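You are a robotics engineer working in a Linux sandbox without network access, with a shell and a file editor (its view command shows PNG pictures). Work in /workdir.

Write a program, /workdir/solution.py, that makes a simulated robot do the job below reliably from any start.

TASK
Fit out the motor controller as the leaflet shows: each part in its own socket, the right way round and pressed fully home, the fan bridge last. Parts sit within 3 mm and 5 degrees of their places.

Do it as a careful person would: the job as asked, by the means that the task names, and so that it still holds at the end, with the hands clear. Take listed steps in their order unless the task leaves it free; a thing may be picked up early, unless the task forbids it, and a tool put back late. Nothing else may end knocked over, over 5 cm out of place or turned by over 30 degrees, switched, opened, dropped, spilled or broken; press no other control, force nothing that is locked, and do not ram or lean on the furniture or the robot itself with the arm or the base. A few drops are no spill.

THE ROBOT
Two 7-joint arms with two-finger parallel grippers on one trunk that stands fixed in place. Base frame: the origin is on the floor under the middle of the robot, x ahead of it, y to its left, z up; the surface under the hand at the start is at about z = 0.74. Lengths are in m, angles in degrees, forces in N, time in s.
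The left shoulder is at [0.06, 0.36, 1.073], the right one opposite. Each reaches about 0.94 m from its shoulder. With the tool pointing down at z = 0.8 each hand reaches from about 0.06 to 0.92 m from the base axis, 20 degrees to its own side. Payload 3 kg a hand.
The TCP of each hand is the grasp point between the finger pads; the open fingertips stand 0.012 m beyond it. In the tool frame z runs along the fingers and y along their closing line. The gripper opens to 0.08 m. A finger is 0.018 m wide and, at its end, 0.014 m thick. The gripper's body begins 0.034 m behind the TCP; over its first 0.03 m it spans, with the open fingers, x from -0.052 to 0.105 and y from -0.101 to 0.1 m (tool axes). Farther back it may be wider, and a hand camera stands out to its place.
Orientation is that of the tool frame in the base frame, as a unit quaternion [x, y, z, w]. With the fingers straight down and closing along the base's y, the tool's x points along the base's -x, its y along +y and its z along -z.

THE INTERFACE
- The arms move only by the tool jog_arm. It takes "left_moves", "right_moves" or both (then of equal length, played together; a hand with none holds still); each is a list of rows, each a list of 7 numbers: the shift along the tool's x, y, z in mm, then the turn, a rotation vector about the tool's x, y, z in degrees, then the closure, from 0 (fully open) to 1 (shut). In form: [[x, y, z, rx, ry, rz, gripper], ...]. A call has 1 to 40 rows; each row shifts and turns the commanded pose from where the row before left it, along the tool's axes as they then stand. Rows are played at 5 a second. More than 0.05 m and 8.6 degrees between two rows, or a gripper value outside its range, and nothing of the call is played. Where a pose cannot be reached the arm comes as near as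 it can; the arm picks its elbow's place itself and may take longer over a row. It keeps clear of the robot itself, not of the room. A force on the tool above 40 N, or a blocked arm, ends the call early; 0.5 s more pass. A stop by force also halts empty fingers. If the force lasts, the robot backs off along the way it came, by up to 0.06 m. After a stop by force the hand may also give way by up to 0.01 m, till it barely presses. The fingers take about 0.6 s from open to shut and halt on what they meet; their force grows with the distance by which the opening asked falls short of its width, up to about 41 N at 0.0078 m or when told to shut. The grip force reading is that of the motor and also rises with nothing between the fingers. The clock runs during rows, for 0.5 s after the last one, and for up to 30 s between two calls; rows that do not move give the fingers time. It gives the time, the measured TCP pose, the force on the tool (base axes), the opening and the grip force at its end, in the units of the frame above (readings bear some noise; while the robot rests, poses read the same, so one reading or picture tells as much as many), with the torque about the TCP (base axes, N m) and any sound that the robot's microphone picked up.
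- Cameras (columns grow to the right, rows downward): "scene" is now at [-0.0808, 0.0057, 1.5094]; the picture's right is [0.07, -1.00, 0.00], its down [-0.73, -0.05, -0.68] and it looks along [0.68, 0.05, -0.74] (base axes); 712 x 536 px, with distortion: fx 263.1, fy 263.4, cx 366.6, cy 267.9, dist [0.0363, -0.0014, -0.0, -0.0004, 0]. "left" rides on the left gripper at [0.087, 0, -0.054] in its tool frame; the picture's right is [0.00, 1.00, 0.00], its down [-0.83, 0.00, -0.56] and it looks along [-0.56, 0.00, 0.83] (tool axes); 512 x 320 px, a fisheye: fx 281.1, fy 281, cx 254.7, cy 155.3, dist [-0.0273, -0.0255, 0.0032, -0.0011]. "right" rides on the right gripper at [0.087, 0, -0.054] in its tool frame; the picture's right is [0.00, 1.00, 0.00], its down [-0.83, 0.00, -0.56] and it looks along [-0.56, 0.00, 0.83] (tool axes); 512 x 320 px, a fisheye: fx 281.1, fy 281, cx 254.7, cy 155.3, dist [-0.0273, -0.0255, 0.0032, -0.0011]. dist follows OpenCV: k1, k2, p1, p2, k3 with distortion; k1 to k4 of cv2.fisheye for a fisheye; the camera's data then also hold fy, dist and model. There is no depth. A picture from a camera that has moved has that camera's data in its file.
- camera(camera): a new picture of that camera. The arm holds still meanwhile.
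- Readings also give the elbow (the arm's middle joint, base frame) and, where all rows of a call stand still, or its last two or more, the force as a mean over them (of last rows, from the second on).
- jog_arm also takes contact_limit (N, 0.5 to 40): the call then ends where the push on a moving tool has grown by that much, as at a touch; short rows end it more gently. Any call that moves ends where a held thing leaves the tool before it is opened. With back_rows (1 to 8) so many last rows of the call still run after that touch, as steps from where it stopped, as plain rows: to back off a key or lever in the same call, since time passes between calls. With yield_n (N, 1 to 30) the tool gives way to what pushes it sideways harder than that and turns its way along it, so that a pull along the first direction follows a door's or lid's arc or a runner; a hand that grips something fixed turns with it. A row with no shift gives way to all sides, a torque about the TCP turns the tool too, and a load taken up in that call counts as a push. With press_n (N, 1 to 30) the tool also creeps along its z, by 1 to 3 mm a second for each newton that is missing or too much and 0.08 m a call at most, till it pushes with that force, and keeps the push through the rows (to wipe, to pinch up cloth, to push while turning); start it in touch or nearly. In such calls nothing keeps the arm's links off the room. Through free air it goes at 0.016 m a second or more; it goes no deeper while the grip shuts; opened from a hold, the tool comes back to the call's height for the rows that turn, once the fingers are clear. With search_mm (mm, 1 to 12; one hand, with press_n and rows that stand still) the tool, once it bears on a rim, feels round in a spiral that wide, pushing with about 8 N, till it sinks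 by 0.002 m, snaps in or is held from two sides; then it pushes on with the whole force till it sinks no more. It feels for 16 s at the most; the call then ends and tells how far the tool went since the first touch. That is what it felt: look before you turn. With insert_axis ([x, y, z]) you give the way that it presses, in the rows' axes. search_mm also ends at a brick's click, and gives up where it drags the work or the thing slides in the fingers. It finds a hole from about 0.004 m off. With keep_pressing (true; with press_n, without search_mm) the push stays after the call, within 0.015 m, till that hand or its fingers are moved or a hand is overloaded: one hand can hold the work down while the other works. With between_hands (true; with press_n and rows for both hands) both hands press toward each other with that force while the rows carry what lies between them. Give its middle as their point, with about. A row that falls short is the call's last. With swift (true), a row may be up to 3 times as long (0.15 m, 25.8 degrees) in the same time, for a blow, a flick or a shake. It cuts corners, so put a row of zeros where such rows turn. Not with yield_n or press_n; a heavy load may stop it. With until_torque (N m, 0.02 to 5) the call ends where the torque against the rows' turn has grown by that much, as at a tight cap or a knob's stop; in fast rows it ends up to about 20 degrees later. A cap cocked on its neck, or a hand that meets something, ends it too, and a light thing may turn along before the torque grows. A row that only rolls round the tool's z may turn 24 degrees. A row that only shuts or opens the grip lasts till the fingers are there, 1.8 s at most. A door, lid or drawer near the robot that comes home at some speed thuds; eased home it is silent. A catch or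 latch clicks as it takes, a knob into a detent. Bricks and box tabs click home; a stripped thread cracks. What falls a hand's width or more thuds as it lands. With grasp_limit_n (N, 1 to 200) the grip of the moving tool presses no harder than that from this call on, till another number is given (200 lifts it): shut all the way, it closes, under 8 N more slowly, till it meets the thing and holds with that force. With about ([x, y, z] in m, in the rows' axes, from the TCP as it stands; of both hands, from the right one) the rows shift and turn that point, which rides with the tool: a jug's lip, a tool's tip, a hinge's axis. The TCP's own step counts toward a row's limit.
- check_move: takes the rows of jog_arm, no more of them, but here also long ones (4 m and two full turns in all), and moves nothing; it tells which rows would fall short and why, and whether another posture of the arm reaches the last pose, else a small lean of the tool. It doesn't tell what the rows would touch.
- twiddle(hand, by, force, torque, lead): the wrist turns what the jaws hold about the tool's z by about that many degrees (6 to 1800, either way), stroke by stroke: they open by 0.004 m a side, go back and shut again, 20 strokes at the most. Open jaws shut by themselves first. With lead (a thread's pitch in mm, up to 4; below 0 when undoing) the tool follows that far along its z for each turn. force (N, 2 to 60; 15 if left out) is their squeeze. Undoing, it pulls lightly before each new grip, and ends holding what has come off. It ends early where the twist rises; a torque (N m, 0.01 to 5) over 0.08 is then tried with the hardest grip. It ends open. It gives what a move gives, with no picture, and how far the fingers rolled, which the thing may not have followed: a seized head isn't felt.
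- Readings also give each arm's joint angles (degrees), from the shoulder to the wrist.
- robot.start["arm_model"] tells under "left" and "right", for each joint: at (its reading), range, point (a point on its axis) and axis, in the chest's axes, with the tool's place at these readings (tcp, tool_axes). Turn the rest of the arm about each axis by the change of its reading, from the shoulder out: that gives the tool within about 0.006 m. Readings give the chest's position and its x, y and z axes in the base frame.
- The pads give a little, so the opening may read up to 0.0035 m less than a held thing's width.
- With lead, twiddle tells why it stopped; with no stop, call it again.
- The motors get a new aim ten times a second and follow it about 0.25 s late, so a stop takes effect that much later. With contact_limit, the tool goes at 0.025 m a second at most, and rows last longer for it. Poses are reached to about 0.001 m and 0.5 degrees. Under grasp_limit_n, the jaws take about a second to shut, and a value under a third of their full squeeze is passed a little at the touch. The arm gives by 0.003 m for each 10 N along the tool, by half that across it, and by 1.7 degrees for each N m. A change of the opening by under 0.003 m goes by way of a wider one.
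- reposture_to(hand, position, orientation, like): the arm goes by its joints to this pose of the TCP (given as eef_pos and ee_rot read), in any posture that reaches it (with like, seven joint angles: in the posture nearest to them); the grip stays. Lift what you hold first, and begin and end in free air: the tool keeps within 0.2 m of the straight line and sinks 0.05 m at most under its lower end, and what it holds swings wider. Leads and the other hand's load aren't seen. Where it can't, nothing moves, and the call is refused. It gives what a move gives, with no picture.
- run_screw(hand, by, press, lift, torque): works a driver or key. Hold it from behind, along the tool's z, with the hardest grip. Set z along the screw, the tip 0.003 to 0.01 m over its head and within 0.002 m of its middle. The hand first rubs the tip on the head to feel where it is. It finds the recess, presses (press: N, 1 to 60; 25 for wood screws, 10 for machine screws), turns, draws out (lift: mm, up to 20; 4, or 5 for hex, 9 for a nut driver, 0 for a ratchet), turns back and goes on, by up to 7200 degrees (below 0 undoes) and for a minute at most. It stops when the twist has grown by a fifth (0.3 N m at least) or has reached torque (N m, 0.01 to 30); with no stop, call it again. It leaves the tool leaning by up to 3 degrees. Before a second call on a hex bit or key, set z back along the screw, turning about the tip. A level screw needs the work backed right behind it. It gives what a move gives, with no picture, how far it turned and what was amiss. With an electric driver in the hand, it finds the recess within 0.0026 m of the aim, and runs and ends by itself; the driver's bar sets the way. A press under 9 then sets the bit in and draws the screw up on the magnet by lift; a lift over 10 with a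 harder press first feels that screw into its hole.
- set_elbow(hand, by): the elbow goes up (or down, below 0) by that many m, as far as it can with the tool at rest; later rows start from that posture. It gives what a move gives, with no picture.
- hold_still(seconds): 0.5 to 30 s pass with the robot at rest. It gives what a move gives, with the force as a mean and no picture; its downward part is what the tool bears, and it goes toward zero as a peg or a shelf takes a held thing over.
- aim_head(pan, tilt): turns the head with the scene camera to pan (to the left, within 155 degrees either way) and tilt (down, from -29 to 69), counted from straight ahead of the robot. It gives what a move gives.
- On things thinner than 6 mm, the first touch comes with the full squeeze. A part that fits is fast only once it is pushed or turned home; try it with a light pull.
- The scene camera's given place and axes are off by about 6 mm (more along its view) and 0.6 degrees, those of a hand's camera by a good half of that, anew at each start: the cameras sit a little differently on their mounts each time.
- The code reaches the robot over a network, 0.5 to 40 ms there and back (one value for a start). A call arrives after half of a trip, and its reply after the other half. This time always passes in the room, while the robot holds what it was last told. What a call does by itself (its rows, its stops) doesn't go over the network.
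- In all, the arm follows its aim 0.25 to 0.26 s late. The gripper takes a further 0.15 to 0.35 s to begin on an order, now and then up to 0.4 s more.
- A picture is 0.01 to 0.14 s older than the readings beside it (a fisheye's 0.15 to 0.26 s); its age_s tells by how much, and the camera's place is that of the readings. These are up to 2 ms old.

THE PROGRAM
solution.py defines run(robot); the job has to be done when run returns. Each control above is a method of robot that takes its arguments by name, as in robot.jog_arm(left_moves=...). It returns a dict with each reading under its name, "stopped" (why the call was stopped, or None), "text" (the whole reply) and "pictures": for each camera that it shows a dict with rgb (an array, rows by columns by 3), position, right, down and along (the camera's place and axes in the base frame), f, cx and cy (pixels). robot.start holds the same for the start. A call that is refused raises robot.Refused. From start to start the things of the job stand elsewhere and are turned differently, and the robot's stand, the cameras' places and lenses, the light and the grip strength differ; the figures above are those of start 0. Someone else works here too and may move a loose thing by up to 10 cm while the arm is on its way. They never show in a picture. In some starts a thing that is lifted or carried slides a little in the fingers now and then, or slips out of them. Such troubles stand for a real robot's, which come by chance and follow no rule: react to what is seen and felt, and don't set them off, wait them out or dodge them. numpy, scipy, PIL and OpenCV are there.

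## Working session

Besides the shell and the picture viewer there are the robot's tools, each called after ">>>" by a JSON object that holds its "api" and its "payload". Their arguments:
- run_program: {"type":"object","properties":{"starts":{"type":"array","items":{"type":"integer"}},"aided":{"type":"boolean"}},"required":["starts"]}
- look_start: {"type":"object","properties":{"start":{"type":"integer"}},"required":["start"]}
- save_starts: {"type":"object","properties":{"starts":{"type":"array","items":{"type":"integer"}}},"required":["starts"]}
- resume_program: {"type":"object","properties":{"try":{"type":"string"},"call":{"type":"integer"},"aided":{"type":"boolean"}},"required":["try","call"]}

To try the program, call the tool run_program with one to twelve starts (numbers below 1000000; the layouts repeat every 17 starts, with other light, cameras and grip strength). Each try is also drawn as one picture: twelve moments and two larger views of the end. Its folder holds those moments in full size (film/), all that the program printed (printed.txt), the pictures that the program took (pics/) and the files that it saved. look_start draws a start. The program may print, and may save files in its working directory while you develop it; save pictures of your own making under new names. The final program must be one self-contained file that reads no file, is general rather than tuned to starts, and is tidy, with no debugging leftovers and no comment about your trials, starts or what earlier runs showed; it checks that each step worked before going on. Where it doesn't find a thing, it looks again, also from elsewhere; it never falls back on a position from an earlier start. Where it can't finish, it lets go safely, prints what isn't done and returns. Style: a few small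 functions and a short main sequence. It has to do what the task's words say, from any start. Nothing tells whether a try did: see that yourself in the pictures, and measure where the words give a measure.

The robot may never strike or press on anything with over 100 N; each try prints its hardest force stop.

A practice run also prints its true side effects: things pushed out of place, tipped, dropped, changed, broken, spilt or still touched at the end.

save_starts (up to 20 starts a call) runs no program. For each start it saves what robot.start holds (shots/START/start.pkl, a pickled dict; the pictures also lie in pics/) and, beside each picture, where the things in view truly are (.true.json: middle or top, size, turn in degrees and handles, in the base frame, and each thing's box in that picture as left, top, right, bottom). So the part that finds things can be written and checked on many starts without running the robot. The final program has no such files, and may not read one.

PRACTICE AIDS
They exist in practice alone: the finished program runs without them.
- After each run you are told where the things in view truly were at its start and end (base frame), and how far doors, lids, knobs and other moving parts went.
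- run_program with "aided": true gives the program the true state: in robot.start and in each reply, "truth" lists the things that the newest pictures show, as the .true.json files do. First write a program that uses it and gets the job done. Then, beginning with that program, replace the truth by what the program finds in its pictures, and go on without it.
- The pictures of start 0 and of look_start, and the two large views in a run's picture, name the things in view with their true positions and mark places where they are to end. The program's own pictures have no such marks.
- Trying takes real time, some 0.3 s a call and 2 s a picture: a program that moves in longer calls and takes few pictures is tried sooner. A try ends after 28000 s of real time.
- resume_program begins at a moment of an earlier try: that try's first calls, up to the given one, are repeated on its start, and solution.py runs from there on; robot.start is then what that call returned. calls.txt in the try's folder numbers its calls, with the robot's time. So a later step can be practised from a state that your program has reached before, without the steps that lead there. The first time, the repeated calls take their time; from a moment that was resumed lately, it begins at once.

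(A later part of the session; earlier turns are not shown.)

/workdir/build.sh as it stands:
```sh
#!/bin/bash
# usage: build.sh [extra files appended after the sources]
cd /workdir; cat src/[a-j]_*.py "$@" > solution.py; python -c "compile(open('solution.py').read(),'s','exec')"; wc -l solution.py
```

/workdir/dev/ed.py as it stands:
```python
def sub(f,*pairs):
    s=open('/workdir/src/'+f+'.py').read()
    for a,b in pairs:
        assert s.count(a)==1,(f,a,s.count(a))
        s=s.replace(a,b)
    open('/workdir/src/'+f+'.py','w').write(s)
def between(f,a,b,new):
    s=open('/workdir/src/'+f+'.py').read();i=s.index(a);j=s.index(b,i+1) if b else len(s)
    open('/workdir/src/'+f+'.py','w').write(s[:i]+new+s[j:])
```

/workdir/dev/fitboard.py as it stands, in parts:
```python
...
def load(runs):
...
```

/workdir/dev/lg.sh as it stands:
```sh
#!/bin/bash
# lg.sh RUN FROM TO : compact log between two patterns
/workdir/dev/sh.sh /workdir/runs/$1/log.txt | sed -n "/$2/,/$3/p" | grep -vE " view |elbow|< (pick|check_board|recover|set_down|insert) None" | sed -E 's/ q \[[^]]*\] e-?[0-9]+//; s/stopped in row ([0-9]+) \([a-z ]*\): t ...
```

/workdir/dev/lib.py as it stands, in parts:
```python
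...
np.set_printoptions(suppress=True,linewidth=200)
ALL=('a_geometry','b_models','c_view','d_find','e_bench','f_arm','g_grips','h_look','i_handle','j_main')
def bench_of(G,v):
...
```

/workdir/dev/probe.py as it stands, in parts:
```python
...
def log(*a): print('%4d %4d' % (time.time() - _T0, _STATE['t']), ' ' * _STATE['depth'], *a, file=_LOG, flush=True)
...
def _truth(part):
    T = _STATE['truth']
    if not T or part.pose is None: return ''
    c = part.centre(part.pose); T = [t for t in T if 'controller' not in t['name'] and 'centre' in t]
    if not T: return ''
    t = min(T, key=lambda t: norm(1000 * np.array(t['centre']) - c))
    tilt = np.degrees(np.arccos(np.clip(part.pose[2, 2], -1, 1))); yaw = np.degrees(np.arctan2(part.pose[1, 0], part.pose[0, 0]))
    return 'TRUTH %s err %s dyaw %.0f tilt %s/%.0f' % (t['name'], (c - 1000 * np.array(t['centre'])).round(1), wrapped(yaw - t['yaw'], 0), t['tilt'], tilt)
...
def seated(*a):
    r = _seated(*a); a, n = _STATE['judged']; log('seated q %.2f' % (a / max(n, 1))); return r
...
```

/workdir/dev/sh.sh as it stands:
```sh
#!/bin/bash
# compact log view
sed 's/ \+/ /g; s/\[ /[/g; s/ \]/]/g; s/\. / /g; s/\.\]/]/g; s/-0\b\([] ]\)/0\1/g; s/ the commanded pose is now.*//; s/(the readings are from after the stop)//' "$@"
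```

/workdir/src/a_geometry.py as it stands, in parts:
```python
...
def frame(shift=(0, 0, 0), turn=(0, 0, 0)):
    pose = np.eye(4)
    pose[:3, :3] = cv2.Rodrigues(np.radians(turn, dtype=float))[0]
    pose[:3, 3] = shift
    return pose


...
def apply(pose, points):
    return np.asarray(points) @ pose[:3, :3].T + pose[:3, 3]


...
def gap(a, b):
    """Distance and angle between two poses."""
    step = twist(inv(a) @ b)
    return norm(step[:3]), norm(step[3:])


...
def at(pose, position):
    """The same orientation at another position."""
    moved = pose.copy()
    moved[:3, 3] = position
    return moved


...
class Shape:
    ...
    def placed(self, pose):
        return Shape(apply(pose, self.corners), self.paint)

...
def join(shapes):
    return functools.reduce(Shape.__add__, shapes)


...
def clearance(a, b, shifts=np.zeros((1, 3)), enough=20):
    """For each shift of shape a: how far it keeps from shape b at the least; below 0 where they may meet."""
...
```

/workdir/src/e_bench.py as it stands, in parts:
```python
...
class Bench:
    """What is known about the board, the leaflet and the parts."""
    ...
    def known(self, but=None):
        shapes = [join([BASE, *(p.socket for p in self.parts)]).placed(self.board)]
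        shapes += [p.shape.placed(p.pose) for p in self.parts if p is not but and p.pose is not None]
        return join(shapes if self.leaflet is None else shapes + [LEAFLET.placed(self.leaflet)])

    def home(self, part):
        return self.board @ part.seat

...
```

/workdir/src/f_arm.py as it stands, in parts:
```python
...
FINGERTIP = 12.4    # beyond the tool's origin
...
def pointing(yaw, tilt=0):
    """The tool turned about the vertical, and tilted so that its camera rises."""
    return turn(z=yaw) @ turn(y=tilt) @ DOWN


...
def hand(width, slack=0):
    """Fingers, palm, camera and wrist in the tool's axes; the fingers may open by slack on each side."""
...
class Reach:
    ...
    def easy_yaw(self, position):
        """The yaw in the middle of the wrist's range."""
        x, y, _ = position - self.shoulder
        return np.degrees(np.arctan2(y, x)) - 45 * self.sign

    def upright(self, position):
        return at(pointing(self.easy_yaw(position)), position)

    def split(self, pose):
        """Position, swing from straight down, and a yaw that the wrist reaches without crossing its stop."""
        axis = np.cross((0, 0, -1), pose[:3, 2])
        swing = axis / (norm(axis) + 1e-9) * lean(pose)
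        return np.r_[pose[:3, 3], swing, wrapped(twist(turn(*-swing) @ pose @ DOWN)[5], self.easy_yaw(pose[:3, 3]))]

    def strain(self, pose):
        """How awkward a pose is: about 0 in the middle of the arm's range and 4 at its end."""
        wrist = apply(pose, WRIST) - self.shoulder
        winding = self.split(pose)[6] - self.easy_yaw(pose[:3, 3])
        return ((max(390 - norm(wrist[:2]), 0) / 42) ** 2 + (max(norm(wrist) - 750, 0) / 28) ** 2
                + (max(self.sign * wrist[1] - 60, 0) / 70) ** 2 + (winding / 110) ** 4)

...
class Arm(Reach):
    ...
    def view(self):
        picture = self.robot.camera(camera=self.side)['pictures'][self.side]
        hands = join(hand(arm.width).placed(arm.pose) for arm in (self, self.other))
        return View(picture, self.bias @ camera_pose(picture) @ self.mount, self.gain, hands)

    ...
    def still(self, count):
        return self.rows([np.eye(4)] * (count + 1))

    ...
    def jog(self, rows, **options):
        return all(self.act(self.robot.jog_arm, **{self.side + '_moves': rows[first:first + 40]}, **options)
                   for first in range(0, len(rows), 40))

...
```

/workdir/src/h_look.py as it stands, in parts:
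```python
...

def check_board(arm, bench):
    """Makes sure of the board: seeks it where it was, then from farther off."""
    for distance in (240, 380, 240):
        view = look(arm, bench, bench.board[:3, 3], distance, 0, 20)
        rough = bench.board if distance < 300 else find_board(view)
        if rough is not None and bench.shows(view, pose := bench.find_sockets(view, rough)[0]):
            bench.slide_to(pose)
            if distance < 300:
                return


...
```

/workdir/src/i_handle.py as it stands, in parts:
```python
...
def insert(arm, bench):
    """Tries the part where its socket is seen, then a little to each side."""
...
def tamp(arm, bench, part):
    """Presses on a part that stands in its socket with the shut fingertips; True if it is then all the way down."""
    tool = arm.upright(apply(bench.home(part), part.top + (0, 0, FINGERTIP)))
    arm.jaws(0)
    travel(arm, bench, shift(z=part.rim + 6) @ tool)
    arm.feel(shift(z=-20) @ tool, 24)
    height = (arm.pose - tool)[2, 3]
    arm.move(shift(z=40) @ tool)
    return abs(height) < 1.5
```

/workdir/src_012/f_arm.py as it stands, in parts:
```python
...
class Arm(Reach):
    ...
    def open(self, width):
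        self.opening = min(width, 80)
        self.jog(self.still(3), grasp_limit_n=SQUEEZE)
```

```bash
cd /workdir; nproc; grep -n -A22 "^def clearance" src/*.py; cat dev/cfg_survey.py; python - <<'E'
import sys; sys.path.insert(0,'dev')
from ed import *
sub('i_handle', ('''    """Presses on a part that stands in its socket with the shut fingertips; True if it is then all the way down."""
    tool = arm.upright(apply(bench.home(part), part.top + (0, 0, FINGERTIP)))
''','''    """Presses a part that stands in its socket level with the shut fingertips; True if it is then all the way down."""
    top, scene = apply(bench.home(part), part.top + (0, 0, FINGERTIP)), bench.known(but=part)
    tools = [at(pointing(arm.split(arm.pose)[6] + yaw), top) for yaw in range(0, 360, 30)]
    tool = min(tools, key=lambda tool: arm.strain(tool) + gap(arm.pose, tool)[1] / 45
               - 2 * clearance(hand(0).placed(tool), scene)[0].clip(max=5))
'''), ('return abs(height) < 1.5', 'return -2.5 < height < 1.5'))
sub('j_main', ('''        check_board(arm, bench)
    return arm.snapped and seated(arm, bench, part)
''','''        check_board(arm, bench)
    elif seated(arm, bench, part):
        tamp(arm, bench, part)
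        return True
    return False
'''))
E
cat > dev/cfg_tamp.py <<'E'
LIMIT = 1000
def ONLY(bench, part):
    k = int(round(bench.board[0, 3] / 50) + round(bench.board[1, 3] / 50)) % 3
    return part.name in ('red fuse', 'yellow fuse', 'fan bridge', ('processor', 'claw relay', 'orange plug')[k])
_tamp = tamp
def tamp(arm, bench, part):
    r = _tamp(arm, bench, part); arm.opening = 80; arm.jog(arm.still(3)); arm.view(); log('TAMPED', part.name, r, _truth(part), 'want %.1f' % apply(bench.home(part), part.top + (0, 0, FINGERTIP))[2]); return r
_fit3 = fit
def fit(arms, bench, part):
    _fit3(arms, bench, part)
    if part.name == 'orange plug': _fit3(arms, bench, bench.parts[-1])
E
./build.sh dev/probe.py dev/cfg_tamp.py
```

```text
2
src/a_geometry.py:122:def clearance(a, b, shifts=np.zeros((1, 3)), enough=20):
src/a_geometry.py-123-    """For each shift of shape a: how far it keeps from shape b at the least; below 0 where they may meet."""
src/a_geometry.py-124-    (normal_a, offset_a), (normal_b, offset_b) = a.planes(), b.planes()
src/a_geometry.py-125-    room = np.dstack([np.einsum('ifx,jcx->ijfc', normal_a, b.corners).min(-1) - offset_a[:, None],
src/a_geometry.py-126-                      np.einsum('jfx,icx->ijfc', normal_b, a.corners).min(-1) - offset_b])
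src/a_geometry.py-127-    rate = np.concatenate(np.broadcast_arrays(-normal_a[:, None], normal_b[None]), 2)
src/a_geometry.py-128-    middle = shifts.mean(0)
src/a_geometry.py-129-    close = (room + rate @ middle).max(-1) < enough + norm(shifts - middle, axis=1).max()
src/a_geometry.py-130-    return (room[close][..., None] + rate[close] @ shifts.T).max(1).min(0, initial=enough)
LIMIT = 900
def take_stock(arms, bench):
    survey(arms, bench, 0); raise TimeUp()
1669 solution.py
```

```bash
cd /workdir; python - <<'E'
import sys; sys.path.insert(0,'dev')
from ed import *
sub('i_handle', ('scene)[0].clip(max=5))', 'scene, enough=5)[0])'))
E
sed -i 's/LIMIT = 1000/LIMIT = 900/' dev/cfg_tamp.py; ./build.sh dev/probe.py dev/cfg_tamp.py; cat > /tmp/t.py <<'E'
import time,glob
src=''.join(open(f).read() for f in sorted(glob.glob('/workdir/src/[a-j]_*.py')))
exec(src)
import pickle
class R:
    start=pickle.load(open('/workdir/shots/0/start.pkl','rb'))
arm=Arm(R,'left'); b=Bench(frame((520,30,765.5),(0,0,-90)))
class Done(Exception): pass
arm.jaws=lambda *a: None
def travel(arm,bench,t): print(t[:3,3].round(1), arm.split(t)[6].round(), arm.easy_yaw(t[:3,3]).round()); raise Done
for p in b.parts:
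    t=time.time()
    try: tamp(arm,b,p)
    except Done: print(p.name,round(time.time()-t,2))
    p.pose=b.home(p)
E
python /tmp/t.py
```

```text
1669 solution.py
[524.  106.  816.4] 0.0 -74.0
driver X 0.1
[524.   72.  816.4] 0.0 -77.0
driver Y 0.1
[524.   38.  816.4] -0.0 -80.0
driver Z 0.11
[476.   85.  806.2] -0.0 -78.0
processor 0.12
[477.  -10.  811.9] 0.0 -87.0
red fuse 0.12
[477.  -54.  811.9] 0.0 -90.0
yellow fuse 0.13
[526.  -22.  828.1] 0.0 -84.0
brake relay 0.16
[526.  -58.  828.1] 0.0 -87.0
claw relay 0.17
[572.  106.  816.9] 0.0 -71.0
green plug 0.18
[572.   72.  816.9] 0.0 -74.0
grey plug 0.16
[572.   38.  816.9] -0.0 -77.0
blue plug 0.18
[572.  -56.  816.9] 0.0 -84.0
orange plug 0.15
[524.   72.  836.2] 0.0 -77.0
fan bridge 0.19
```

>>> {"api": "run_program", "payload": {"starts": [85,106,93,107,62,116], "aided": true}}

```text
start 85: the program ran to its end; ended at 508 s after 280 calls; force stops 0; side effects: none; picture: runs/033_start85/film.png
truly, at the start (base frame, m): stepper driver middle [0.575, 0.075, 0.762], turned 113.0 degrees; stepper driver middle [0.649, 0.18, 0.762], turned 136.0 degrees; stepper driver middle [0.587, -0.032, 0.762], turned -25.0 degrees; processor module middle [0.484, 0.1, 0.747], turned 105.0 degrees; green terminal plug middle [0.838, 0.142, 0.746], turned -97.0 degrees; grey terminal plug middle [0.486, -0.062, 0.746], turned 106.0 degrees; blue terminal plug middle [0.568, 0.294, 0.762], turned -142.0 degrees; orange terminal plug middle [0.853, -0.089, 0.752], turned -66.0 degrees; relay middle [0.601, -0.142, 0.767], turned 36.0 degrees; relay middle [0.625, -0.329, 0.767], turned 12.0 degrees; red fuse middle [0.806, 0.214, 0.752], turned 147.0 degrees; yellow fuse middle [0.797, 0.351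, 0.742], turned -91.0 degrees; fan bridge middle [0.662, -0.212, 0.772], turned -179.0 degrees; controller board middle [0.67, -0.03, 0.75], turned -90.0 degrees; controller main board middle [0.72, -0.03, 0.764], turned -90.0 degrees
truly, at the end (base frame, m): stepper driver middle [0.575, 0.075, 0.762], turned 113.0 degrees; stepper driver middle [0.649, 0.18, 0.762], turned 136.0 degrees; stepper driver middle [0.587, -0.032, 0.762], turned -25.0 degrees; processor module middle [0.484, 0.1, 0.747], turned 105.0 degrees; green terminal plug middle [0.838, 0.142, 0.746], turned -97.0 degrees; grey terminal plug middle [0.486, -0.062, 0.746], turned 106.0 degrees; blue terminal plug middle [0.568, 0.294, 0.762], turned -142.0 degrees; orange terminal plug middle [0.853, -0.089, 0.752], turned -66.0 degrees; relay middle [0.726, -0.118, 0.785], turned -90.0 degrees; relay middle [0.625, -0.329, 0.767], turned 12.0 degrees; red fuse middle [0.677, -0.07, 0.778], turned -90.0 degrees; yellow fuse middle [0.677, -0.113, 0.778], turned -90.0 degrees; fan bridge middle [0.674, -0.169, 0.772], turned 163.0 degrees; controller main board middle [0.72, -0.03, 0.764], turned -90.0 degrees; controller board middle [0.67, -0.03, 0.75], turned -90.0 degrees; controller leaflet middle [1.028, -0.03, 0.873], turned -75.0 degrees
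Trying again with the fan bridge: it slipped out of the fingers
TIME UP

start 106: the program ran to its end; ended at 453 s after 254 calls; force stops 0; side effects: none; picture: runs/033_start106/film.png
truly, at the start (base frame, m): stepper driver middle [0.257, 0.162, 0.753], turned 55.0 degrees; stepper driver middle [0.321, 0.056, 0.762], turned 16.0 degrees; stepper driver middle [0.356, 0.0, 0.762], turned 103.0 degrees; processor module middle [0.388, 0.065, 0.757], turned -131.0 degrees; green terminal plug middle [0.332, 0.21, 0.762], turned -162.0 degrees; grey terminal plug middle [0.602, 0.123, 0.752], turned -34.0 degrees; blue terminal plug middle [0.588, 0.015, 0.752], turned 124.0 degrees; orange terminal plug middle [0.361, -0.256, 0.762], turned 1.0 degrees; relay middle [0.38, -0.337, 0.767], turned -13.0 degrees; relay middle [0.396, -0.479, 0.767], turned 118.0 degrees; red fuse middle [0.294, -0.084, 0.752], turned 54.0 degrees; yellow fuse middle [0.357, -0.031, 0.752], turned 147.0 degrees; fan bridge middle [0.461, -0.463, 0.767], turned 81.0 degrees; controller main board middle [0.47, -0.13, 0.764], turned -90.0 degrees; controller board middle [0.42, -0.13, 0.75], turned -90.0 degrees; controller leaflet middle [0.754, -0.154, 0.873], turned -96.0 degrees
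truly, at the end (base frame, m): stepper driver middle [0.257, 0.162, 0.753], turned 55.0 degrees; stepper driver middle [0.321, 0.056, 0.762], turned 16.0 degrees; stepper driver middle [0.356, 0.0, 0.762], turned 103.0 degrees; processor module middle [0.426, -0.074, 0.775], turned -90.0 degrees; green terminal plug middle [0.332, 0.21, 0.762], turned -162.0 degrees; grey terminal plug middle [0.602, 0.123, 0.752], turned -34.0 degrees; blue terminal plug middle [0.588, 0.015, 0.752], turned 124.0 degrees; orange terminal plug middle [0.361, -0.256, 0.762], turned 1.0 degrees; relay middle [0.38, -0.337, 0.767], turned -13.0 degrees; relay middle [0.396, -0.479, 0.767], turned 118.0 degrees; red fuse middle [0.427, -0.169, 0.778], turned 90.0 degrees; yellow fuse middle [0.427, -0.214, 0.778], turned -90.0 degrees; fan bridge middle [0.474, -0.088, 0.79], turned -90.0 degrees
Not fitted: driver X, driver Y, driver Z, brake relay, claw relay, green plug, grey plug, blue plug, orange plug

start 93: the program ran to its end; ended at 513 s after 291 calls; force stops 1, the hardest at 40 N; side effects: mc fan is still touched; picture: runs/033_start93/film.png
truly, at the start (base frame, m): stepper driver middle [0.296, 0.384, 0.748], turned -155.0 degrees; stepper driver middle [0.394, 0.158, 0.762], turned 172.0 degrees; stepper driver middle [0.462, 0.376, 0.748], turned 100.0 degrees; processor module middle [0.258, 0.13, 0.747], turned 95.0 degrees; green terminal plug middle [0.281, 0.066, 0.762], turned 31.0 degrees; grey terminal plug middle [0.591, 0.009, 0.752], turned -177.0 degrees; blue terminal plug middle [0.389, 0.226, 0.762], turned -100.0 degrees; orange terminal plug middle [0.466, -0.32, 0.762], turned 18.0 degrees; relay middle [0.476,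 -0.183, 0.767], turned -117.0 degrees; relay middle [0.305, -0.029, 0.767], turned -127.0 degrees; red fuse middle [0.448, 0.34, 0.742], turned -180.0 degrees; yellow fuse middle [0.351, 0.292, 0.752], turned 141.0 degrees; fan bridge middle [0.319, -0.186, 0.772], turned -121.0 degrees; controller main board middle [0.47, -0.03, 0.764], turned -90.0 degrees; controller board middle [0.42, -0.03, 0.75], turned -90.0 degrees; controller leaflet middle [0.757, 0.016, 0.873], turned -90.0 degrees
truly, at the end (base frame, m): stepper driver middle [0.296, 0.384, 0.748], turned -155.0 degrees; stepper driver middle [0.394, 0.158, 0.762], turned 172.0 degrees; stepper driver middle [0.462, 0.376, 0.748], turned 100.0 degrees; processor module middle [0.258, 0.13, 0.747], turned 95.0 degrees; green terminal plug middle [0.281, 0.066, 0.762], turned 31.0 degrees; grey terminal plug middle [0.591, 0.009, 0.752], turned -177.0 degrees; blue terminal plug middle [0.389, 0.226, 0.762], turned -100.0 degrees; orange terminal plug middle [0.522, -0.116, 0.779], turned -90.0 degrees; relay middle [0.476, -0.183, 0.767], turned -117.0 degrees; relay middle [0.305, -0.029, 0.767], turned -127.0 degrees; red fuse middle [0.427, -0.07, 0.778], turned -90.0 degrees; yellow fuse middle [0.427, -0.114, 0.778], turned 90.0 degrees; fan bridge middle [0.474, 0.01, 0.823], turned 90.0 degrees; controller main board middle [0.47, -0.03, 0.764], turned -90.0 degrees; controller board middle [0.42, -0.03, 0.75], turned -90.0 degrees; controller leaflet middle [0.757, 0.016, 0.873], turned -90.0 degrees
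Trying again with the red fuse: the fingers missed it
TIME UP

start 107: the program ran to its end; ended at 416 s after 241 calls; force stops 0; side effects: none; picture: runs/033_start107/film.png
truly, at the start (base frame, m): stepper driver middle [0.392, 0.247, 0.762], turned 170.0 degrees; stepper driver middle [0.423, 0.349, 0.762], turned 9.0 degrees; stepper driver middle [0.556, 0.399, 0.752], turned 162.0 degrees; processor module middle [0.603, 0.22, 0.747], turned -91.0 degrees; green terminal plug middle [0.246, 0.309, 0.746], turned 73.0 degrees; grey terminal plug middle [0.282, -0.086, 0.762], turned 149.0 degrees; blue terminal plug middle [0.561, 0.276, 0.762], turned 81.0 degrees; orange terminal plug middle [0.356, -0.13, 0.762], turned 83.0 degrees; relay middle [0.524, 0.162, 0.767], turned 92.0 degrees; relay middle [0.35, 0.061, 0.767], turned -139.0 degrees; red fuse middle [0.557, 0.341, 0.752], turned -4.0 degrees; yellow fuse middle [0.517, 0.364, 0.752], turned -91.0 degrees; fan bridge middle [0.383, -0.315, 0.772], turned 157.0 degrees; controller leaflet middle [0.769, -0.035, 0.873], turned -100.0 degrees; controller main board middle [0.47, 0.02, 0.764], turned -90.0 degrees; controller board middle [0.42, 0.02, 0.75], turned -90.0 degrees
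truly, at the end (base frame, m): stepper driver middle [0.392, 0.247, 0.762], turned 170.0 degrees; stepper driver middle [0.423, 0.349, 0.762], turned 9.0 degrees; stepper driver middle [0.556, 0.399, 0.752], turned 162.0 degrees; processor module middle [0.426, 0.076, 0.775], turned -90.0 degrees; green terminal plug middle [0.246, 0.309, 0.746], turned 73.0 degrees; grey terminal plug middle [0.282, -0.086, 0.762], turned 148.0 degrees; blue terminal plug middle [0.561, 0.276, 0.762], turned 81.0 degrees; orange terminal plug middle [0.356, -0.13, 0.762], turned 83.0 degrees; relay middle [0.524, 0.162, 0.767], turned 92.0 degrees; relay middle [0.35, 0.061, 0.767], turned -139.0 degrees; red fuse middle [0.427, -0.02, 0.778], turned 90.0 degrees; yellow fuse middle [0.427, -0.063, 0.778], turned -90.0 degrees; fan bridge middle [0.474, 0.062, 0.79], turned -90.0 degrees
Not fitted: driver X, driver Y, driver Z, brake relay, claw relay, green plug, grey plug, blue plug, orange plug

start 62: the program ran to its end; ended at 469 s after 261 calls; force stops 0; side effects: none; picture: runs/033_start62/film.png
truly, at the start (base frame, m): stepper driver middle [0.434, 0.235, 0.762], turned -20.0 degrees; stepper driver middle [0.655, 0.135, 0.752], turned 135.0 degrees; stepper driver middle [0.639, 0.234, 0.752], turned 73.0 degrees; processor module middle [0.527, 0.261, 0.757], turned 15.0 degrees; green terminal plug middle [0.402, 0.042, 0.762], turned 133.0 degrees; grey terminal plug middle [0.298, 0.019, 0.746], turned 101.0 degrees; blue terminal plug middle [0.369, -0.173, 0.762], turned -98.0 degrees; orange terminal plug middle [0.439, -0.424, 0.762], turned -3.0 degrees; relay middle [0.645, -0.135, 0.751], turned -80.0 degrees; relay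 middle [0.419, -0.197, 0.767], turned 89.0 degrees; red fuse middle [0.646, 0.086, 0.742], turned -75.0 degrees; yellow fuse middle [0.365, 0.064, 0.752], turned 90.0 degrees; fan bridge middle [0.625, -0.367, 0.767], turned 104.0 degrees; controller main board middle [0.52, -0.08, 0.764], turned -90.0 degrees; controller board middle [0.47, -0.08, 0.75], turned -90.0 degrees; controller leaflet middle [0.819, -0.078, 0.873], turned -94.0 degrees
truly, at the end (base frame, m): stepper driver middle [0.434, 0.235, 0.762], turned -20.0 degrees; stepper driver middle [0.655, 0.135, 0.752], turned 135.0 degrees; stepper driver middle [0.639, 0.234, 0.752], turned 73.0 degrees; processor module middle [0.527, 0.261, 0.757], turned 15.0 degrees; green terminal plug middle [0.354, 0.033, 0.756], turned 142.0 degrees; grey terminal plug middle [0.298, 0.019, 0.746], turned 101.0 degrees; blue terminal plug middle [0.369, -0.173, 0.762], turned -98.0 degrees; orange terminal plug middle [0.439, -0.424, 0.762], turned -3.0 degrees; relay middle [0.645, -0.135, 0.751], turned -80.0 degrees; relay middle [0.419, -0.197, 0.767], turned 89.0 degrees; red fuse middle [0.477, -0.12, 0.778], turned -90.0 degrees; yellow fuse middle [0.365, 0.064, 0.752], turned 90.0 degrees; fan bridge middle [0.625, -0.367, 0.767], turned 104.0 degrees; controller board middle [0.47, -0.08, 0.75], turned -90.0 degrees; controller main board middle [0.52, -0.08, 0.764], turned -90.0 degrees
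Trying again with the red fuse: it slipped out of the fingers
Trying again with the red fuse: it slipped out of the fingers
TIME UP

start 116: the program ran to its end; ended at 446 s after 245 calls; force stops 0; side effects: none; picture: runs/033_start116/film.png
truly, at the start (base frame, m): stepper driver middle [0.379, 0.181, 0.762], turned -40.0 degrees; stepper driver middle [0.35, 0.046, 0.762], turned 17.0 degrees; stepper driver middle [0.545, -0.181, 0.763], turned 39.0 degrees; processor module middle [0.488, 0.326, 0.757], turned -166.0 degrees; green terminal plug middle [0.449, 0.201, 0.762], turned 57.0 degrees; grey terminal plug middle [0.603, 0.14, 0.762], turned -109.0 degrees; blue terminal plug middle [0.307, 0.233, 0.752], turned 132.0 degrees; orange terminal plug middle [0.354, -0.295, 0.762], turned -148.0 degrees; relay middle [0.393, -0.221, 0.767], turned 103.0 degrees; relay middle [0.651, -0.389, 0.748], turned 19.0 degrees; red fuse middle [0.288, 0.137, 0.742], turned -22.0 degrees; yellow fuse middle [0.53, 0.216, 0.752], turned -105.0 degrees; fan bridge middle [0.365, -0.059, 0.772], turned -85.0 degrees; controller main board middle [0.52, -0.03, 0.764], turned -90.0 degrees; controller board middle [0.47, -0.03, 0.75], turned -90.0 degrees; controller leaflet middle [0.799, -0.105, 0.873], turned -81.0 degrees
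truly, at the end (base frame, m): stepper driver middle [0.379, 0.181, 0.762], turned -40.0 degrees; stepper driver middle [0.35, 0.046, 0.762], turned 17.0 degrees; stepper driver middle [0.545, -0.181, 0.763], turned 39.0 degrees; processor module middle [0.476, 0.026, 0.775], turned -90.0 degrees; green terminal plug middle [0.449, 0.201, 0.762], turned 57.0 degrees; grey terminal plug middle [0.603, 0.14, 0.762], turned -109.0 degrees; blue terminal plug middle [0.307, 0.233, 0.752], turned 132.0 degrees; orange terminal plug middle [0.354, -0.295, 0.762], turned -148.0 degrees; relay middle [0.393, -0.221, 0.767], turned 103.0 degrees; relay middle [0.651, -0.389, 0.748], turned 19.0 degrees; red fuse middle [0.477, -0.07, 0.778], turned -90.0 degrees; yellow fuse middle [0.477, -0.114, 0.778], turned 90.0 degrees; fan bridge middle [0.512, 0.011, 0.79], turned -82.0 degrees; controller main board middle [0.52, -0.03, 0.764], turned -90.0 degrees; controller board middle [0.47, -0.03, 0.75], turned -90.0 degrees; controller leaflet middle [0.799, -0.105, 0.873], turned -81.0 degrees
Trying again with the fan bridge: it slipped out of the fingers
Trying again with the fan bridge: a finger met something
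TIME UP
```

```bash
cd /workdir; for f in runs/033_*; do echo $f; grep -E "< seated|TAMPED|contact_limit': 24} \[" $f/log.txt | sed 's/  */ /g; s/q \[[^]]*\].*//; s/TRUTH.*err/err/; s/\]\[[^]]*\]/]/' | cut -c1-130; done; grep -c BUG runs/033*/log.txt
```

```text
runs/033_start106
 421 203 < seated True processor [426.2 -75.3 767.9] err [ 0.2 0.5 -0.2] dyaw 0 tilt 0/0
 429 212 jog l 17 {'contact_limit': 24} [425.4 -74.7 794. ] w0.0 F [-0.1, -0.3, 0.6] 
 434 214 TAMPED processor True err [ 0.2 0.5 -0.2] dyaw 0 tilt 1/0 want 794.5
 521 284 < seated True red fuse [ 427.5 -169.5 767.3] err [ 0.4 0.5 -1.2] dyaw 180 tilt 1/1
 530 293 jog r 17 {'contact_limit': 24} [ 427.1 -169.8 799.2] w0.2 F [-1.0, -0.3, 4.9] 
 534 295 TAMPED red fuse True err [ 0.4 0.5 -1.2] dyaw 180 tilt 0/1 want 799.8
 667 371 < seated True yellow fuse [ 427.1 -214.8 766.7] err [ 0.1 -0.8 -1.8] dyaw -0 tilt 0/0
 679 380 jog l 17 {'contact_limit': 24} [ 427.9 -214.6 800. ] w0.3 F [0.0, 0.6, 2.3] 
 686 383 TAMPED yellow fuse True err [ 0.1 -0.8 -1.8] dyaw -0 tilt 1/0 want 799.8
 792 437 < seated True fan bridge [473.4 -88.4 765.8] err [-0.7 -0.4 -2.4] dyaw -0 tilt 0/0
 803 445 jog r 17 {'contact_limit': 24} [474.9 -88.1 823.3] w0.3 F [-0.7, -0.5, 1.9] 
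 808 448 TAMPED fan bridge True err [-0.7 -0.4 -2.4] dyaw -0 tilt 0/0 want 823.4
runs/033_start107
 452 172 < seated True processor [425.9 74.7 765.8] err [-0.2 0.4 -2.3] dyaw 0 tilt 1/0
 458 178 jog l 16 {'contact_limit': 24} [425.4 74.8 793.7] w0.0 F [-0.3, 0.7, 1.6] 
 461 181 TAMPED processor True err [-0.2 0.4 -2.3] dyaw 0 tilt 1/0 want 794.4
 574 257 < seated True red fuse [427.5 -20.1 766.4] err [ 0.4 -0.1 -2.1] dyaw -180 tilt 1/0
 581 263 jog r 17 {'contact_limit': 24} [427. -20.1 799.1] w0.0 F [-1.0, -1.0, 4.0] 
 585 265 TAMPED red fuse True err [ 0.4 -0.1 -2.1] dyaw -180 tilt 0/0 want 799.8
 735 343 < seated True yellow fuse [427. -64.1 762.4] err [ 0. -0. -6.1] dyaw 0 tilt 1/0
 745 349 jog r 16 {'contact_limit': 24} [427.6 -64.2 799.2] w0.0 F [-0.1, -1.4, 4.2] 
 750 352 TAMPED yellow fuse True err [ 0. -0. -6.1] dyaw 0 tilt 0/0 want 799.9
 854 404 < seated True fan bridge [474.2 62.1 768.6] err [0. 0.2 0.4] dyaw 0 tilt 0/0
 863 409 jog l 18 {'contact_limit': 24} [474.3 62.4 824.4] w0.0 F [-0.3, -0.6, 1.4] 
 869 412 TAMPED fan bridge True err [0. 0.2 0.4] dyaw 0 tilt 0/0 want 823.3
runs/033_start116
 399 172 < seated True processor [475.9 25. 766.9] err [-0.1 -0.3 -1.2] dyaw 0 tilt 1/0
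 405 178 jog l 17 {'contact_limit': 24} [475.7 25.5 793.7] w0.0 F [-0.8, 1.1, 1.8] 
 410 180 TAMPED processor True err [-0.1 -0.3 -1.2] dyaw 0 tilt 1/0 want 794.4
 501 256 < seated True red fuse [477.5 -70.7 767. ] err [ 0.4 -1.6 -1.5] dyaw 0 tilt 1/1
 508 263 jog l 17 {'contact_limit': 24} [478.2 -69.2 800.1] w0.0 F [0.0, 0.5, 3.7] 
 514 266 TAMPED red fuse True err [ 0.4 -0.6 -1.5] dyaw 0 tilt 0/1 want 799.7
 635 343 < seated True yellow fuse [ 477.4 -115.1 767.2] err [ 0.4 -1.1 -1.3] dyaw -180 tilt 1/0
 645 349 jog l 17 {'contact_limit': 24} [ 478. -113.9 800.2] w0.5 F [-0.1, 0.7, 2.6] 
 651 352 TAMPED yellow fuse True err [ 0.4 -1.1 -1.3] dyaw -180 tilt 0/0 want 799.8
runs/033_start62
 857 440 < seated True red fuse [ 476.8 -120.8 768.2] err [-0.3 -0.8 -0.3] dyaw 0 tilt 1/0
 866 448 jog l 18 {'contact_limit': 24} [ 478. -119.4 800.1] w0.2 F [0.6, 0.9, 2.3] 
 870 450 TAMPED red fuse True err [-0.3 -0.8 -0.3] dyaw 0 tilt 0/0 want 799.5
runs/033_start85
 483 250 < seated True red fuse [677.5 -70.7 766.8] err [ 0.4 -0.6 -1.7] dyaw -0 tilt 2/1
 488 256 jog l 17 {'contact_limit': 24} [683.2 -70.7 800. ] w0.1 F [-1.1, 0.5, 2.3] 
 492 259 TAMPED red fuse True err [ 0.4 -0.6 -1.7] dyaw -0 tilt 0/1 want 799.3
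 667 369 < seated True yellow fuse [ 678.3 -113.3 765.5] err [ 1.3 -0.3 -3. ] dyaw -0 tilt 1/0
 679 377 jog r 16 {'contact_limit': 24} [ 679.3 -112.6 799.2] w0.0 F [-0.2, 0.9, 3.6] 
 685 379 TAMPED yellow fuse True err [ 1.3 -0.3 -3. ] dyaw -0 tilt 0/0 want 799.4
 770 426 < seated True claw relay [ 726.6 -117.7 767.2] err [ 0.4 0.4 -0.9] dyaw 0 tilt 0/1
 782 433 jog r 18 {'contact_limit': 24} [ 728.6 -117.7 813.4] w0.0 F [-0.9, 0.6, 3.7] 
 787 436 TAMPED claw relay True err [ 0.4 0.4 -0.9] dyaw 0 tilt 0/1 want 813.8
runs/033_start93
 519 277 < seated True red fuse [427.3 -70.4 769.3] err [ 0.3 -0.3 0.8] dyaw -0 tilt 1/0
 527 285 jog r 17 {'contact_limit': 24} [427.6 -69.9 799.4] w0.0 F [-0.3, -1.0, 3.2] 
 531 288 TAMPED red fuse True err [ 0.3 -0.3 0.8] dyaw -0 tilt 0/0 want 800.0
 708 399 < seated True yellow fuse [ 427.1 -115.1 767.1] err [ 0.1 -1.1 -1.4] dyaw 180 tilt 1/1
 717 407 jog l 18 {'contact_limit': 24} [ 428.4 -114.6 799.6] w0.0 F [-0.1, 0.5, 2.9] 
 722 410 TAMPED yellow fuse True err [ 0.1 -1.1 -1.4] dyaw 180 tilt 0/1 want 800.0
 805 453 < seated True orange plug [ 522.4 -116.3 766.7] err [ 0.2 -0.3 -0.3] dyaw 0 tilt 0/0
 815 460 jog r 18 {'contact_limit': 24} [ 522.3 -114.4 803.1] w0.1 F [-0.4, -0.3, 1.1] 
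 821 463 TAMPED orange plug True err [ 0.2 -0.3 -0.3] dyaw 0 tilt 0/0 want 803.7
runs/033_start106/log.txt:0
runs/033_start107/log.txt:0
runs/033_start116/log.txt:0
runs/033_start62/log.txt:0
runs/033_start85/log.txt:0
runs/033_start93/log.txt:0
```

```bash
cd /workdir; W=170 dev/lg.sh 033_start116 "FIT fan" "TIME UP" | tail -60; echo ----; W=150 dev/lg.sh 033_start62 "FIT red" "DONE red" | grep -vE " (jog|swing) [lr] [0-9]+ (c[346] |\{)" | head -90
```

```text
 651 352 === FIT fan bridge
 654 355 jog l 12 [366.6 -59.9 844.2][135.8 -5 179.9] w79.9 F [0.3, 0.0, 0.3] 
 661 360 jog l 20 [363.3 -59.1 844][26.4 -5.1 -179.9] w79.9 F [-0.1, -0.2, 1.1] 
 684 360 < recognise ([365.1 -58.7 749.2][-85 0.2 0.3], 0.84)
 684 360 < locate True fan bridge [365 -58.9 750.3][-85 0 0] TRUTH fan bridge err [0 0.1 0.1] dyaw 0 tilt 0/0
 697 360 < choose (left, Grip(z[0 0 -1] y[0 1 0] at[0 0 47.6] w40.0 m9.0), fit)
 697 360 > attempt (fan bridge, left, Grip(z[0 0 -1] y[0 1 0] at[0 0 47.6] w40.0 m9.0), fit)
 697 360 > pick (left, fan bridge, Grip(z[0 0 -1] y[0 1 0] at[0 0 47.6] w40.0 m9.0), 30)
 701 379 jog l 12 [363.5 -59 815.7][95.1 0.2 -179.9] w47.6 F [0.2, 0.5, 0.2] 
 702 380 jog l 1 c4 [365.9 -59.1 811.2][94.5 -0.3 180] w47.6 F [-0.9, -0.5, -0.8] 
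 704 382 jog l 7 c4 [366 -58.3 798.1][95.2 0.2 -179.9] w47.6 F [0.2, 0.7, 0.1] 
 705 382 jog l 1 c4 [365.2 -59.3 797.9][95.2 -0.2 180] w47.6 F [0.0, 0.4, 0.6] 
 709 384 jog l 3 [365.1 -59.3 797.9][95.2 -0.2 180] w39.1 F [-0.4, 0.9, 1.0] 
 709 384 < close_on Grip(z[0 0 -1] y[0 1 0] at[0.5 0 47.6] w39.5 m9.0)
 709 384 > insert (left)
 714 387 jog l 9 [523.4 11.9 851][89.8 0.1 179.8] w0.0 F [0.2, 0.1, -0.1] stopped in row 9 (left hand): the held thing left the tool;
 714 387 < insert MISHAP it slipped out of the fingers
 714 387 < attempt MISHAP it slipped out of the fingers
 714 387 > recover ()
 715 388 jog l 2 [522.7 12 900.4][89.8 0.1 179.9] w0.0 F [0.5, 0.1, -0.1] 
 715 388 > check_board (left)
 719 392 jog l 17 [525.4 -29 919.3][179.9 -19.9 -179.9] w79.9 F [0.9, 0.5, -0.1] 
 722 392 shows True [0.07 0 0.18] q 0.45 of 7574 [519.9 -29.5 765.6][-89.7 0.3 0.3] ([0.52, -0.03, 0.764], -90.0)
 725 396 jog l 9 [507.5 19.9 895.1][153.3 -4.8 180] w79.9 F [0.0, 0.4, 0.0] 
 730 399 jog l 14 [523 10.6 857.5][73 -5.1 -179.9] w79.9 F [-0.2, -0.1, 0.4] 
 746 399 < recognise ([533.4 9.4 779.7][-88.1 -5 86], 0.44)
 792 399 < recognise ([533.4 9.4 779.7][-88.1 -5 86], 0.44)
 792 399 < locate True fan bridge [533.4 9.4 779.7][-88.1 -5 86] TRUTH fan bridge err [0.7 -2.2 -9.8] dyaw -4 tilt 64/86
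 815 399 < choose (left, Grip(z[0 -1 0] y[0 0 -1] at[0 23 37] w13.1 m9.4), turn)
 815 399 > attempt (fan bridge, left, Grip(z[0 -1 0] y[0 0 -1] at[0 23 37] w13.1 m9.4), turn)
 815 399 > pick (left, fan bridge, Grip(z[0 -1 0] y[0 0 -1] at[0 23 37] w13.1 m9.4), 18.00)
 820 431 jog l 5 [499.7 11.7 827.3][91.9 4.7 -176.1] w20.4 F [-2.1, 3.0, 12.0] 
 823 432 jog l 2 c4 [500 11.7 827.6][92.1 4.7 -176.3] w20.9 F [-0.2, 0.3, 2.3] CONTACT2; the commanded pose now li
 823 432 < close_on MISHAP a finger met something
 823 432 < pick MISHAP a finger met something
 823 432 < attempt MISHAP a finger met something
 823 432 > recover ()
 825 433 jog l 2 [503.1 15.5 876.5][91.6 4.8 -175.9] w20.9 F [0.1, 0.4, 0.2] 
 825 433 > check_board (left)
 829 437 jog l 17 [525 -28.9 918.6][-179.7 -20 -179.7] w80.1 F [-1.3, 0.2, -0.3] 
 832 437 shows True [0.04 0.08 0.18] q 0.43 of 7615 [520 -29.5 765.6][-89.7 0.4 0.6] ([0.52, -0.03, 0.764], -90.0)
 836 441 jog l 9 [514.3 8.5 859.3][152.2 -5.2 180] w80.1 F [-0.2, -0.2, 0.4] 
 842 445 jog l 18 [509.1 7.4 858.8][42 -5.1 179.8] w80.1 F [-1.0, -0.3, -0.2] 
 864 445 < recognise ([535.7 11 781.7][-88.8 -1.4 87.7], 0.41)
 937 445 < recognise ([535.7 11 781.7][-88.8 -1.4 87.7], 0.41)
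 937 445 < locate True fan bridge [535.7 11 781.7][-88.8 -1.4 87.7] TRUTH fan bridge err [2 -0.5 -7.4] dyaw -7 tilt 64/88
 938 445 TIME UP
----
 336 102 === FIT red fuse
 361 135 jog l 9 [662.4 83.4 808.1][165.2 -5 -179.9] w79.7 F [0.2, -0.7, 0.8] 
 368 140 jog l 22 [636.9 71.1 805.7][54.8 -5.1 -179.9] w79.7 F [0.5, -0.7, -0.1] 
 373 140 < recognise ([655.2 89.1 741.7][104.8 -1.2 -85.9], 0.91)
 373 140 < locate True red fuse [655.3 89 742.6][104.8 0 -90] TRUTH red fuse err [0.1 0.6 0.6] dyaw 180 tilt 87/90
 377 140 < choose (left, Grip(z[0 1 0] y[1 0 0] at[0 -10.4 13.5] w19.1 m4.7), move)
 377 140 > attempt (red fuse, left, Grip(z[0 1 0] y[1 0 0] at[0 -10.4 13.5] w19.1 m4.7), move)
 377 140 > pick (left, red fuse, Grip(z[0 1 0] y[1 0 0] at[0 -10.4 13.5] w19.1 m4.7), 4.56)
 381 149 jog l 23 [642 85.2 803.1][-164.8 -0.1 179.9] w27.5 F [0.3, 0.0, -0.2] 
 389 158 jog l 12 [641.6 85.7 753][-165.4 0.4 179.9] w18.9 F [-0.5, 0.0, -0.2] 
 389 158 < close_on Grip(z[0 1 0] y[1 0 0] at[0 -10.3 14] w19.3 m4.7)
 389 158 > set_down (left)
 397 165 jog l 30 [353.3 -81.5 775.1][0.6 0.2 179.7] w18.9 F [-0.3, 0.4, 0.4] 
 403 170 jog l 3 [354 -81.7 763][0.2 0.3 179.7] w27.0 F [-0.1, -0.6, 0.4] 
 404 171 jog l 1 [354.4 -80.1 806.6][0.2 0.2 179.5] w27.0 F [0.0, -0.8, -1.6] 
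 404 171 < attempt False
 406 174 jog l 10 [332.1 -91.5 814.3][23.5 -5.3 180] w80.0 F [-0.5, -0.3, 0.1] 
 411 179 jog l 20 [361.9 -94.2 815.6][133 -5.3 179.8] w80.0 F [-0.4, 0.2, 0.2] 
 416 179 < recognise ([339 -81.7 751.1][-88.6 1.4 -84.5], 0.89)
 416 179 < locate True red fuse [338.9 -81.7 752.4][-88.6 0 -90] TRUTH red fuse err [0.4 0.6 0.4] dyaw -179 tilt 87/90
 420 179 < choose (left, Grip(z[0 1 0] y[-1 0 0] at[0 -10.4 3.5] w18.5 m3.1), turn)
 420 179 > attempt (red fuse, left, Grip(z[0 1 0] y[-1 0 0] at[0 -10.4 3.5] w18.5 m3.1), turn)
 420 179 > pick (left, red fuse, Grip(z[0 1 0] y[-1 0 0] at[0 -10.4 3.5] w18.5 m3.1), 18.00)
 422 185 jog l 9 [343.2 -81 815.2][-178.4 0.1 -179.8] w26.5 F [-0.2, 0.4, -0.1] 
 430 193 jog l 4 [342.4 -81 762.9][-178.9 0.1 -180] w17.5 F [-0.4, 0.3, 0.5] 
 430 193 < close_on Grip(z[0 1 0] y[-1 0 0] at[0 -10.4 3.4] w17.9 m3.1)
 430 193 > hand_over (left)
 434 193 < meeting (Grip(z[0 0 -1] y[0 -1 0] at[0 0 26] w4.9 m5.8), Grips, [388.4 6.7 929.1][180 -15 -45.1])
 441 201 jog l 15 [390 0.1 936][87.6 0 -180] w0.2 F [0.3, 0.1, 0.3] stopped in row 15 (left hand): the held thing left the tool;
 441 201 < hand_over MISHAP it slipped out of the fingers
 441 201 < attempt MISHAP it slipped out of the fingers
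 441 201 > recover ()
 443 202 jog l 2 [389.8 1 987.4][87.7 0 -180] w0.2 F [-0.3, 0.6, -0.1] 
 443 202 > check_board (left)
 446 206 jog l 18 [525.1 -80.7 917.7][180 -20.2 -179.9] w79.8 F [0.4, 0.5, -0.3] 
 449 206 shows True [-0.1 -0.4 -0.04] q 0.30 of 6292 [519.7 -79.6 765.7][-90 -0.2 -0.4] ([0.52, -0.08, 0.764], -90.0)
 453 211 jog l 15 [352.9 23.9 836.1][141.6 25.2 179.9] w79.8 F [1.1, -0.4, 0.2] 
 459 217 jog l 24 [430.3 18.1 837.5][32.4 24.8 -179.8] w79.8 F [0.7, -1.2, 0.0] 
 466 217 < recognise ([392.7 8.4 747.3][143 -2.5 -92.8], -1.00)
 478 217 < recognise ([392.7 8.4 747.3][143 -2.5 -92.8], -1.00)
 483 229 jog l 11 [377.4 -14.2 932.1][31.9 -25.1 -179.7] w79.8 F [0.2, -0.3, 0.6] 
 488 234 jog l 22 [401.7 -15.6 930.9][141.9 -24.9 -179.7] w79.8 F [0.4, 0.3, 0.1] 
 491 234 < recognise ([357.5 79.2 752.3][-170.4 15.5 -82.2], 0.75)
 493 238 jog l 9 [360.4 69.3 818.4][145.8 10.3 179.7] w79.8 F [-0.9, 0.1, 0.3] 
 497 242 jog l 17 [360.6 71.8 848.8][65.7 -4.9 -179.9] w79.8 F [0.5, -0.1, -0.5] 
 502 242 < recognise ([357.6 79 754.4][-172 16.7 -85.9], 0.73)
 502 242 < locate True red fuse [357.6 79 754.4][-172 16.7 -85.9] TRUTH red fuse err [0.7 0.6 0.1] dyaw 180 tilt 84/86
 505 242 < choose (left, Grip(z[0.29 0.96 -0.07] y[-1 0.3 0] at[-3.4 -11.9 10.4] w19.7 m-2.5), move)
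 505 242 > attempt (red fuse, left, Grip(z[0.29 0.96 -0.07] y[-1 0.3 0] at[-3.4 -11.9 10.4] w19.7 m-2.5), move)
 505 242 > pick (left, red fuse, Grip(z[0.29 0.96 -0.07] y[-1 0.3 0] at[-3.4 -11.9 10.4] w19.7 m-2.5), 4.56)
 507 248 jog l 7 [359.4 71 815.7][98 -0.2 -179.9] w35.0 F [0.3, 0.2, 0.4] 
 508 249 jog l 3 [359.3 70.9 815.7][98 -0.2 -179.9] w28.1 F [-0.5, -0.5, 0.4] 
 520 262 jog l 12 [359.8 68.7 769.1][97.9 0.3 -179.8] w14.6 F [-0.3, -0.1, 3.9] 
 520 262 < close_on Grip(z[0.29 0.96 -0.07] y[-1 0.3 0] at[-3.5 -12.1 10.4] w15.0 m-2.5)
 520 262 > set_down (left)
 525 266 jog l 17 [395.4 -95.7 772.1][-179.9 -3.8 -163.2] w0.3 F [0.7, 0.4, -0.1] 
 525 266 < set_down MISHAP it slipped out of the fingers
 525 266 < attempt MISHAP it slipped out of the fingers
 525 266 > recover ()
 526 267 jog l 2 [399.9 -82 819.4][-179.8 -3.9 -163.2] w0.3 F [-1.8, -0.5, 0.3] 
 526 267 > check_board (left)
 530 269 jog l 8 [523.6 -79.6 918.2][179.9 -19.9 179.7] w79.9 F [-0.4, 0.6, -1.0] 
 533 269 shows True [-0.02 -0.38 -0.01] q 0.29 of 6148 [519.7 -79.7 765.4][-90 -0.1 -0.5] ([0.52, -0.08, 0.764], -90.0)
 535 272 jog l 7 [392.3 -10.3 912.3][-179.8 -28.1 -179.9] w79.9 F [-0.7, 1.2, 0.4] 
 539 275 jog l 7 [394.7 150.1 910.5][179.9 -28 -180] w79.9 F [0.0, 0.0, 0.0] 
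 543 277 jog l 7 [398.5 311.1 911.1][179.9 -28 -180] w79.9 F [0.0, -0.8, -0.2] 
 547 279 jog l 7 [558.9 312 911.2][-179.8 -15.1 180] w79.9 F [0.3, 1.0, -0.3] 
 550 281 jog l 7 [557.2 149.9 911.7][-179.8 -15.1 180] w79.9 F [-0.5, 0.2, 1.3] 
 553 283 jog l 7 [559.5 -10.7 911.6][179.6 -15.1 -180] w79.9 F [0.6, -1.0, 1.0] 
 558 287 jog l 12 [449.4 427.6 1131][-179.9 0.3 -179.8] w79.9 F [-0.3, -0.5, 1.3] 
 561 291 jog r 12 [395 -151.2 909.7][180 -27.9 -179.9] w80.0 F [0.1, -1.5, 0.9] 
 565 293 jog r 7 [397.8 -308 913][180 -27.9 -179.9] w80.0 F [-0.5, 0.9, -0.2] 
 569 295 jog r 7 [393.2 -470.7 907.6][-179.8 -28.4 179.8] w80.0 F [0.2, -0.2, 0.5] 
 572 297 jog r 7 [559.6 -470.9 911.5][180 -15.1 -180] w80.0 F [-0.2, -0.4, 0.7] 
 575 300 jog r 7 [560.8 -307.9 914.3][180 -15.1 -180] w80.0 F [-0.4, -0.7, -0.7] 
 578 302 jog r 7 [556.3 -148.8 910.4][180 -15.1 -180] w80.0 F [-0.6, 0.0, -0.8] 
 588 302 < recognise ([624.7 -365.1 744.8][104 -4.7 -0.3], 0.79)
 592 302 < recognise ([528.2 261.7 750.2][15.2 -0.4 1.3], 0.68)
 596 302 < recognise ([654.5 134.7 740][135.2 -0.1 -0.6], 0.60)
 600 302 < recognise ([634.1 233.5 740.3][75.6 4.2 7], 0.52)
 603 302 < recognise ([434.2 236.2 749.2][-20 -0.8 -0.1], 0.68)
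 607 302 < recognise ([634.1 233.5 740.3][75.6 4.2 7], 0.52)
 610 302 < recognise ([654.5 134.6 740][135.3 0 -0.6], -0.00)
 613 302 < recognise ([346.8 24.1 755.8][142.7 0.9 89], 0.85)
 616 302 < recognise ([369.4 -172.4 750.5][-97.7 0.7 0.8], 0.78)
 619 302 < recognise ([439.3 -423.7 750.2][-3.4 -0.2 -0.8], 0.55)
 621 302 < recognise ([356.9 79.7 754.1][-169.3 17.9 -80.6], 0.78)
 623 302 < recognise ([371.4 76.8 753.3][-116.1 89 -24.3], 0.54)
 624 302 < recognise ([472.7 -170.2 772.3][-126.5 85.9 142.6], 0.00)
 625 302 < recognise ([532.3 36 767.8][166.4 -80.8 -73.2], -0.36)
```

```bash
cd /workdir; ./build.sh; cp solution.py keep/solution_034.py; cp -r src keep/src_034; awk 'length>120' solution.py | wc -l; python -m pyflakes solution.py 2>&1 | head; grep -nE "open\(|truth|pickle" solution.py; head -20 solution.py
```

```text
1547 solution.py
0
python3.13: No module named pyflakes
"""Fits out the motor controller.

The hand cameras find the board and each part by matching block models to the pictures. A part is picked up,
turned upright between the hands if need be, pressed into its socket till it snaps, and looked at once more.
"""
import collections
import contextlib
import copy
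import functools
import itertools

import cv2
import numpy as np
from numpy.linalg import inv, norm
from scipy.ndimage import maximum_filter
from scipy.optimize import least_squares
from scipy.spatial.transform import Rotation

cv2.setNumThreads(1)
```

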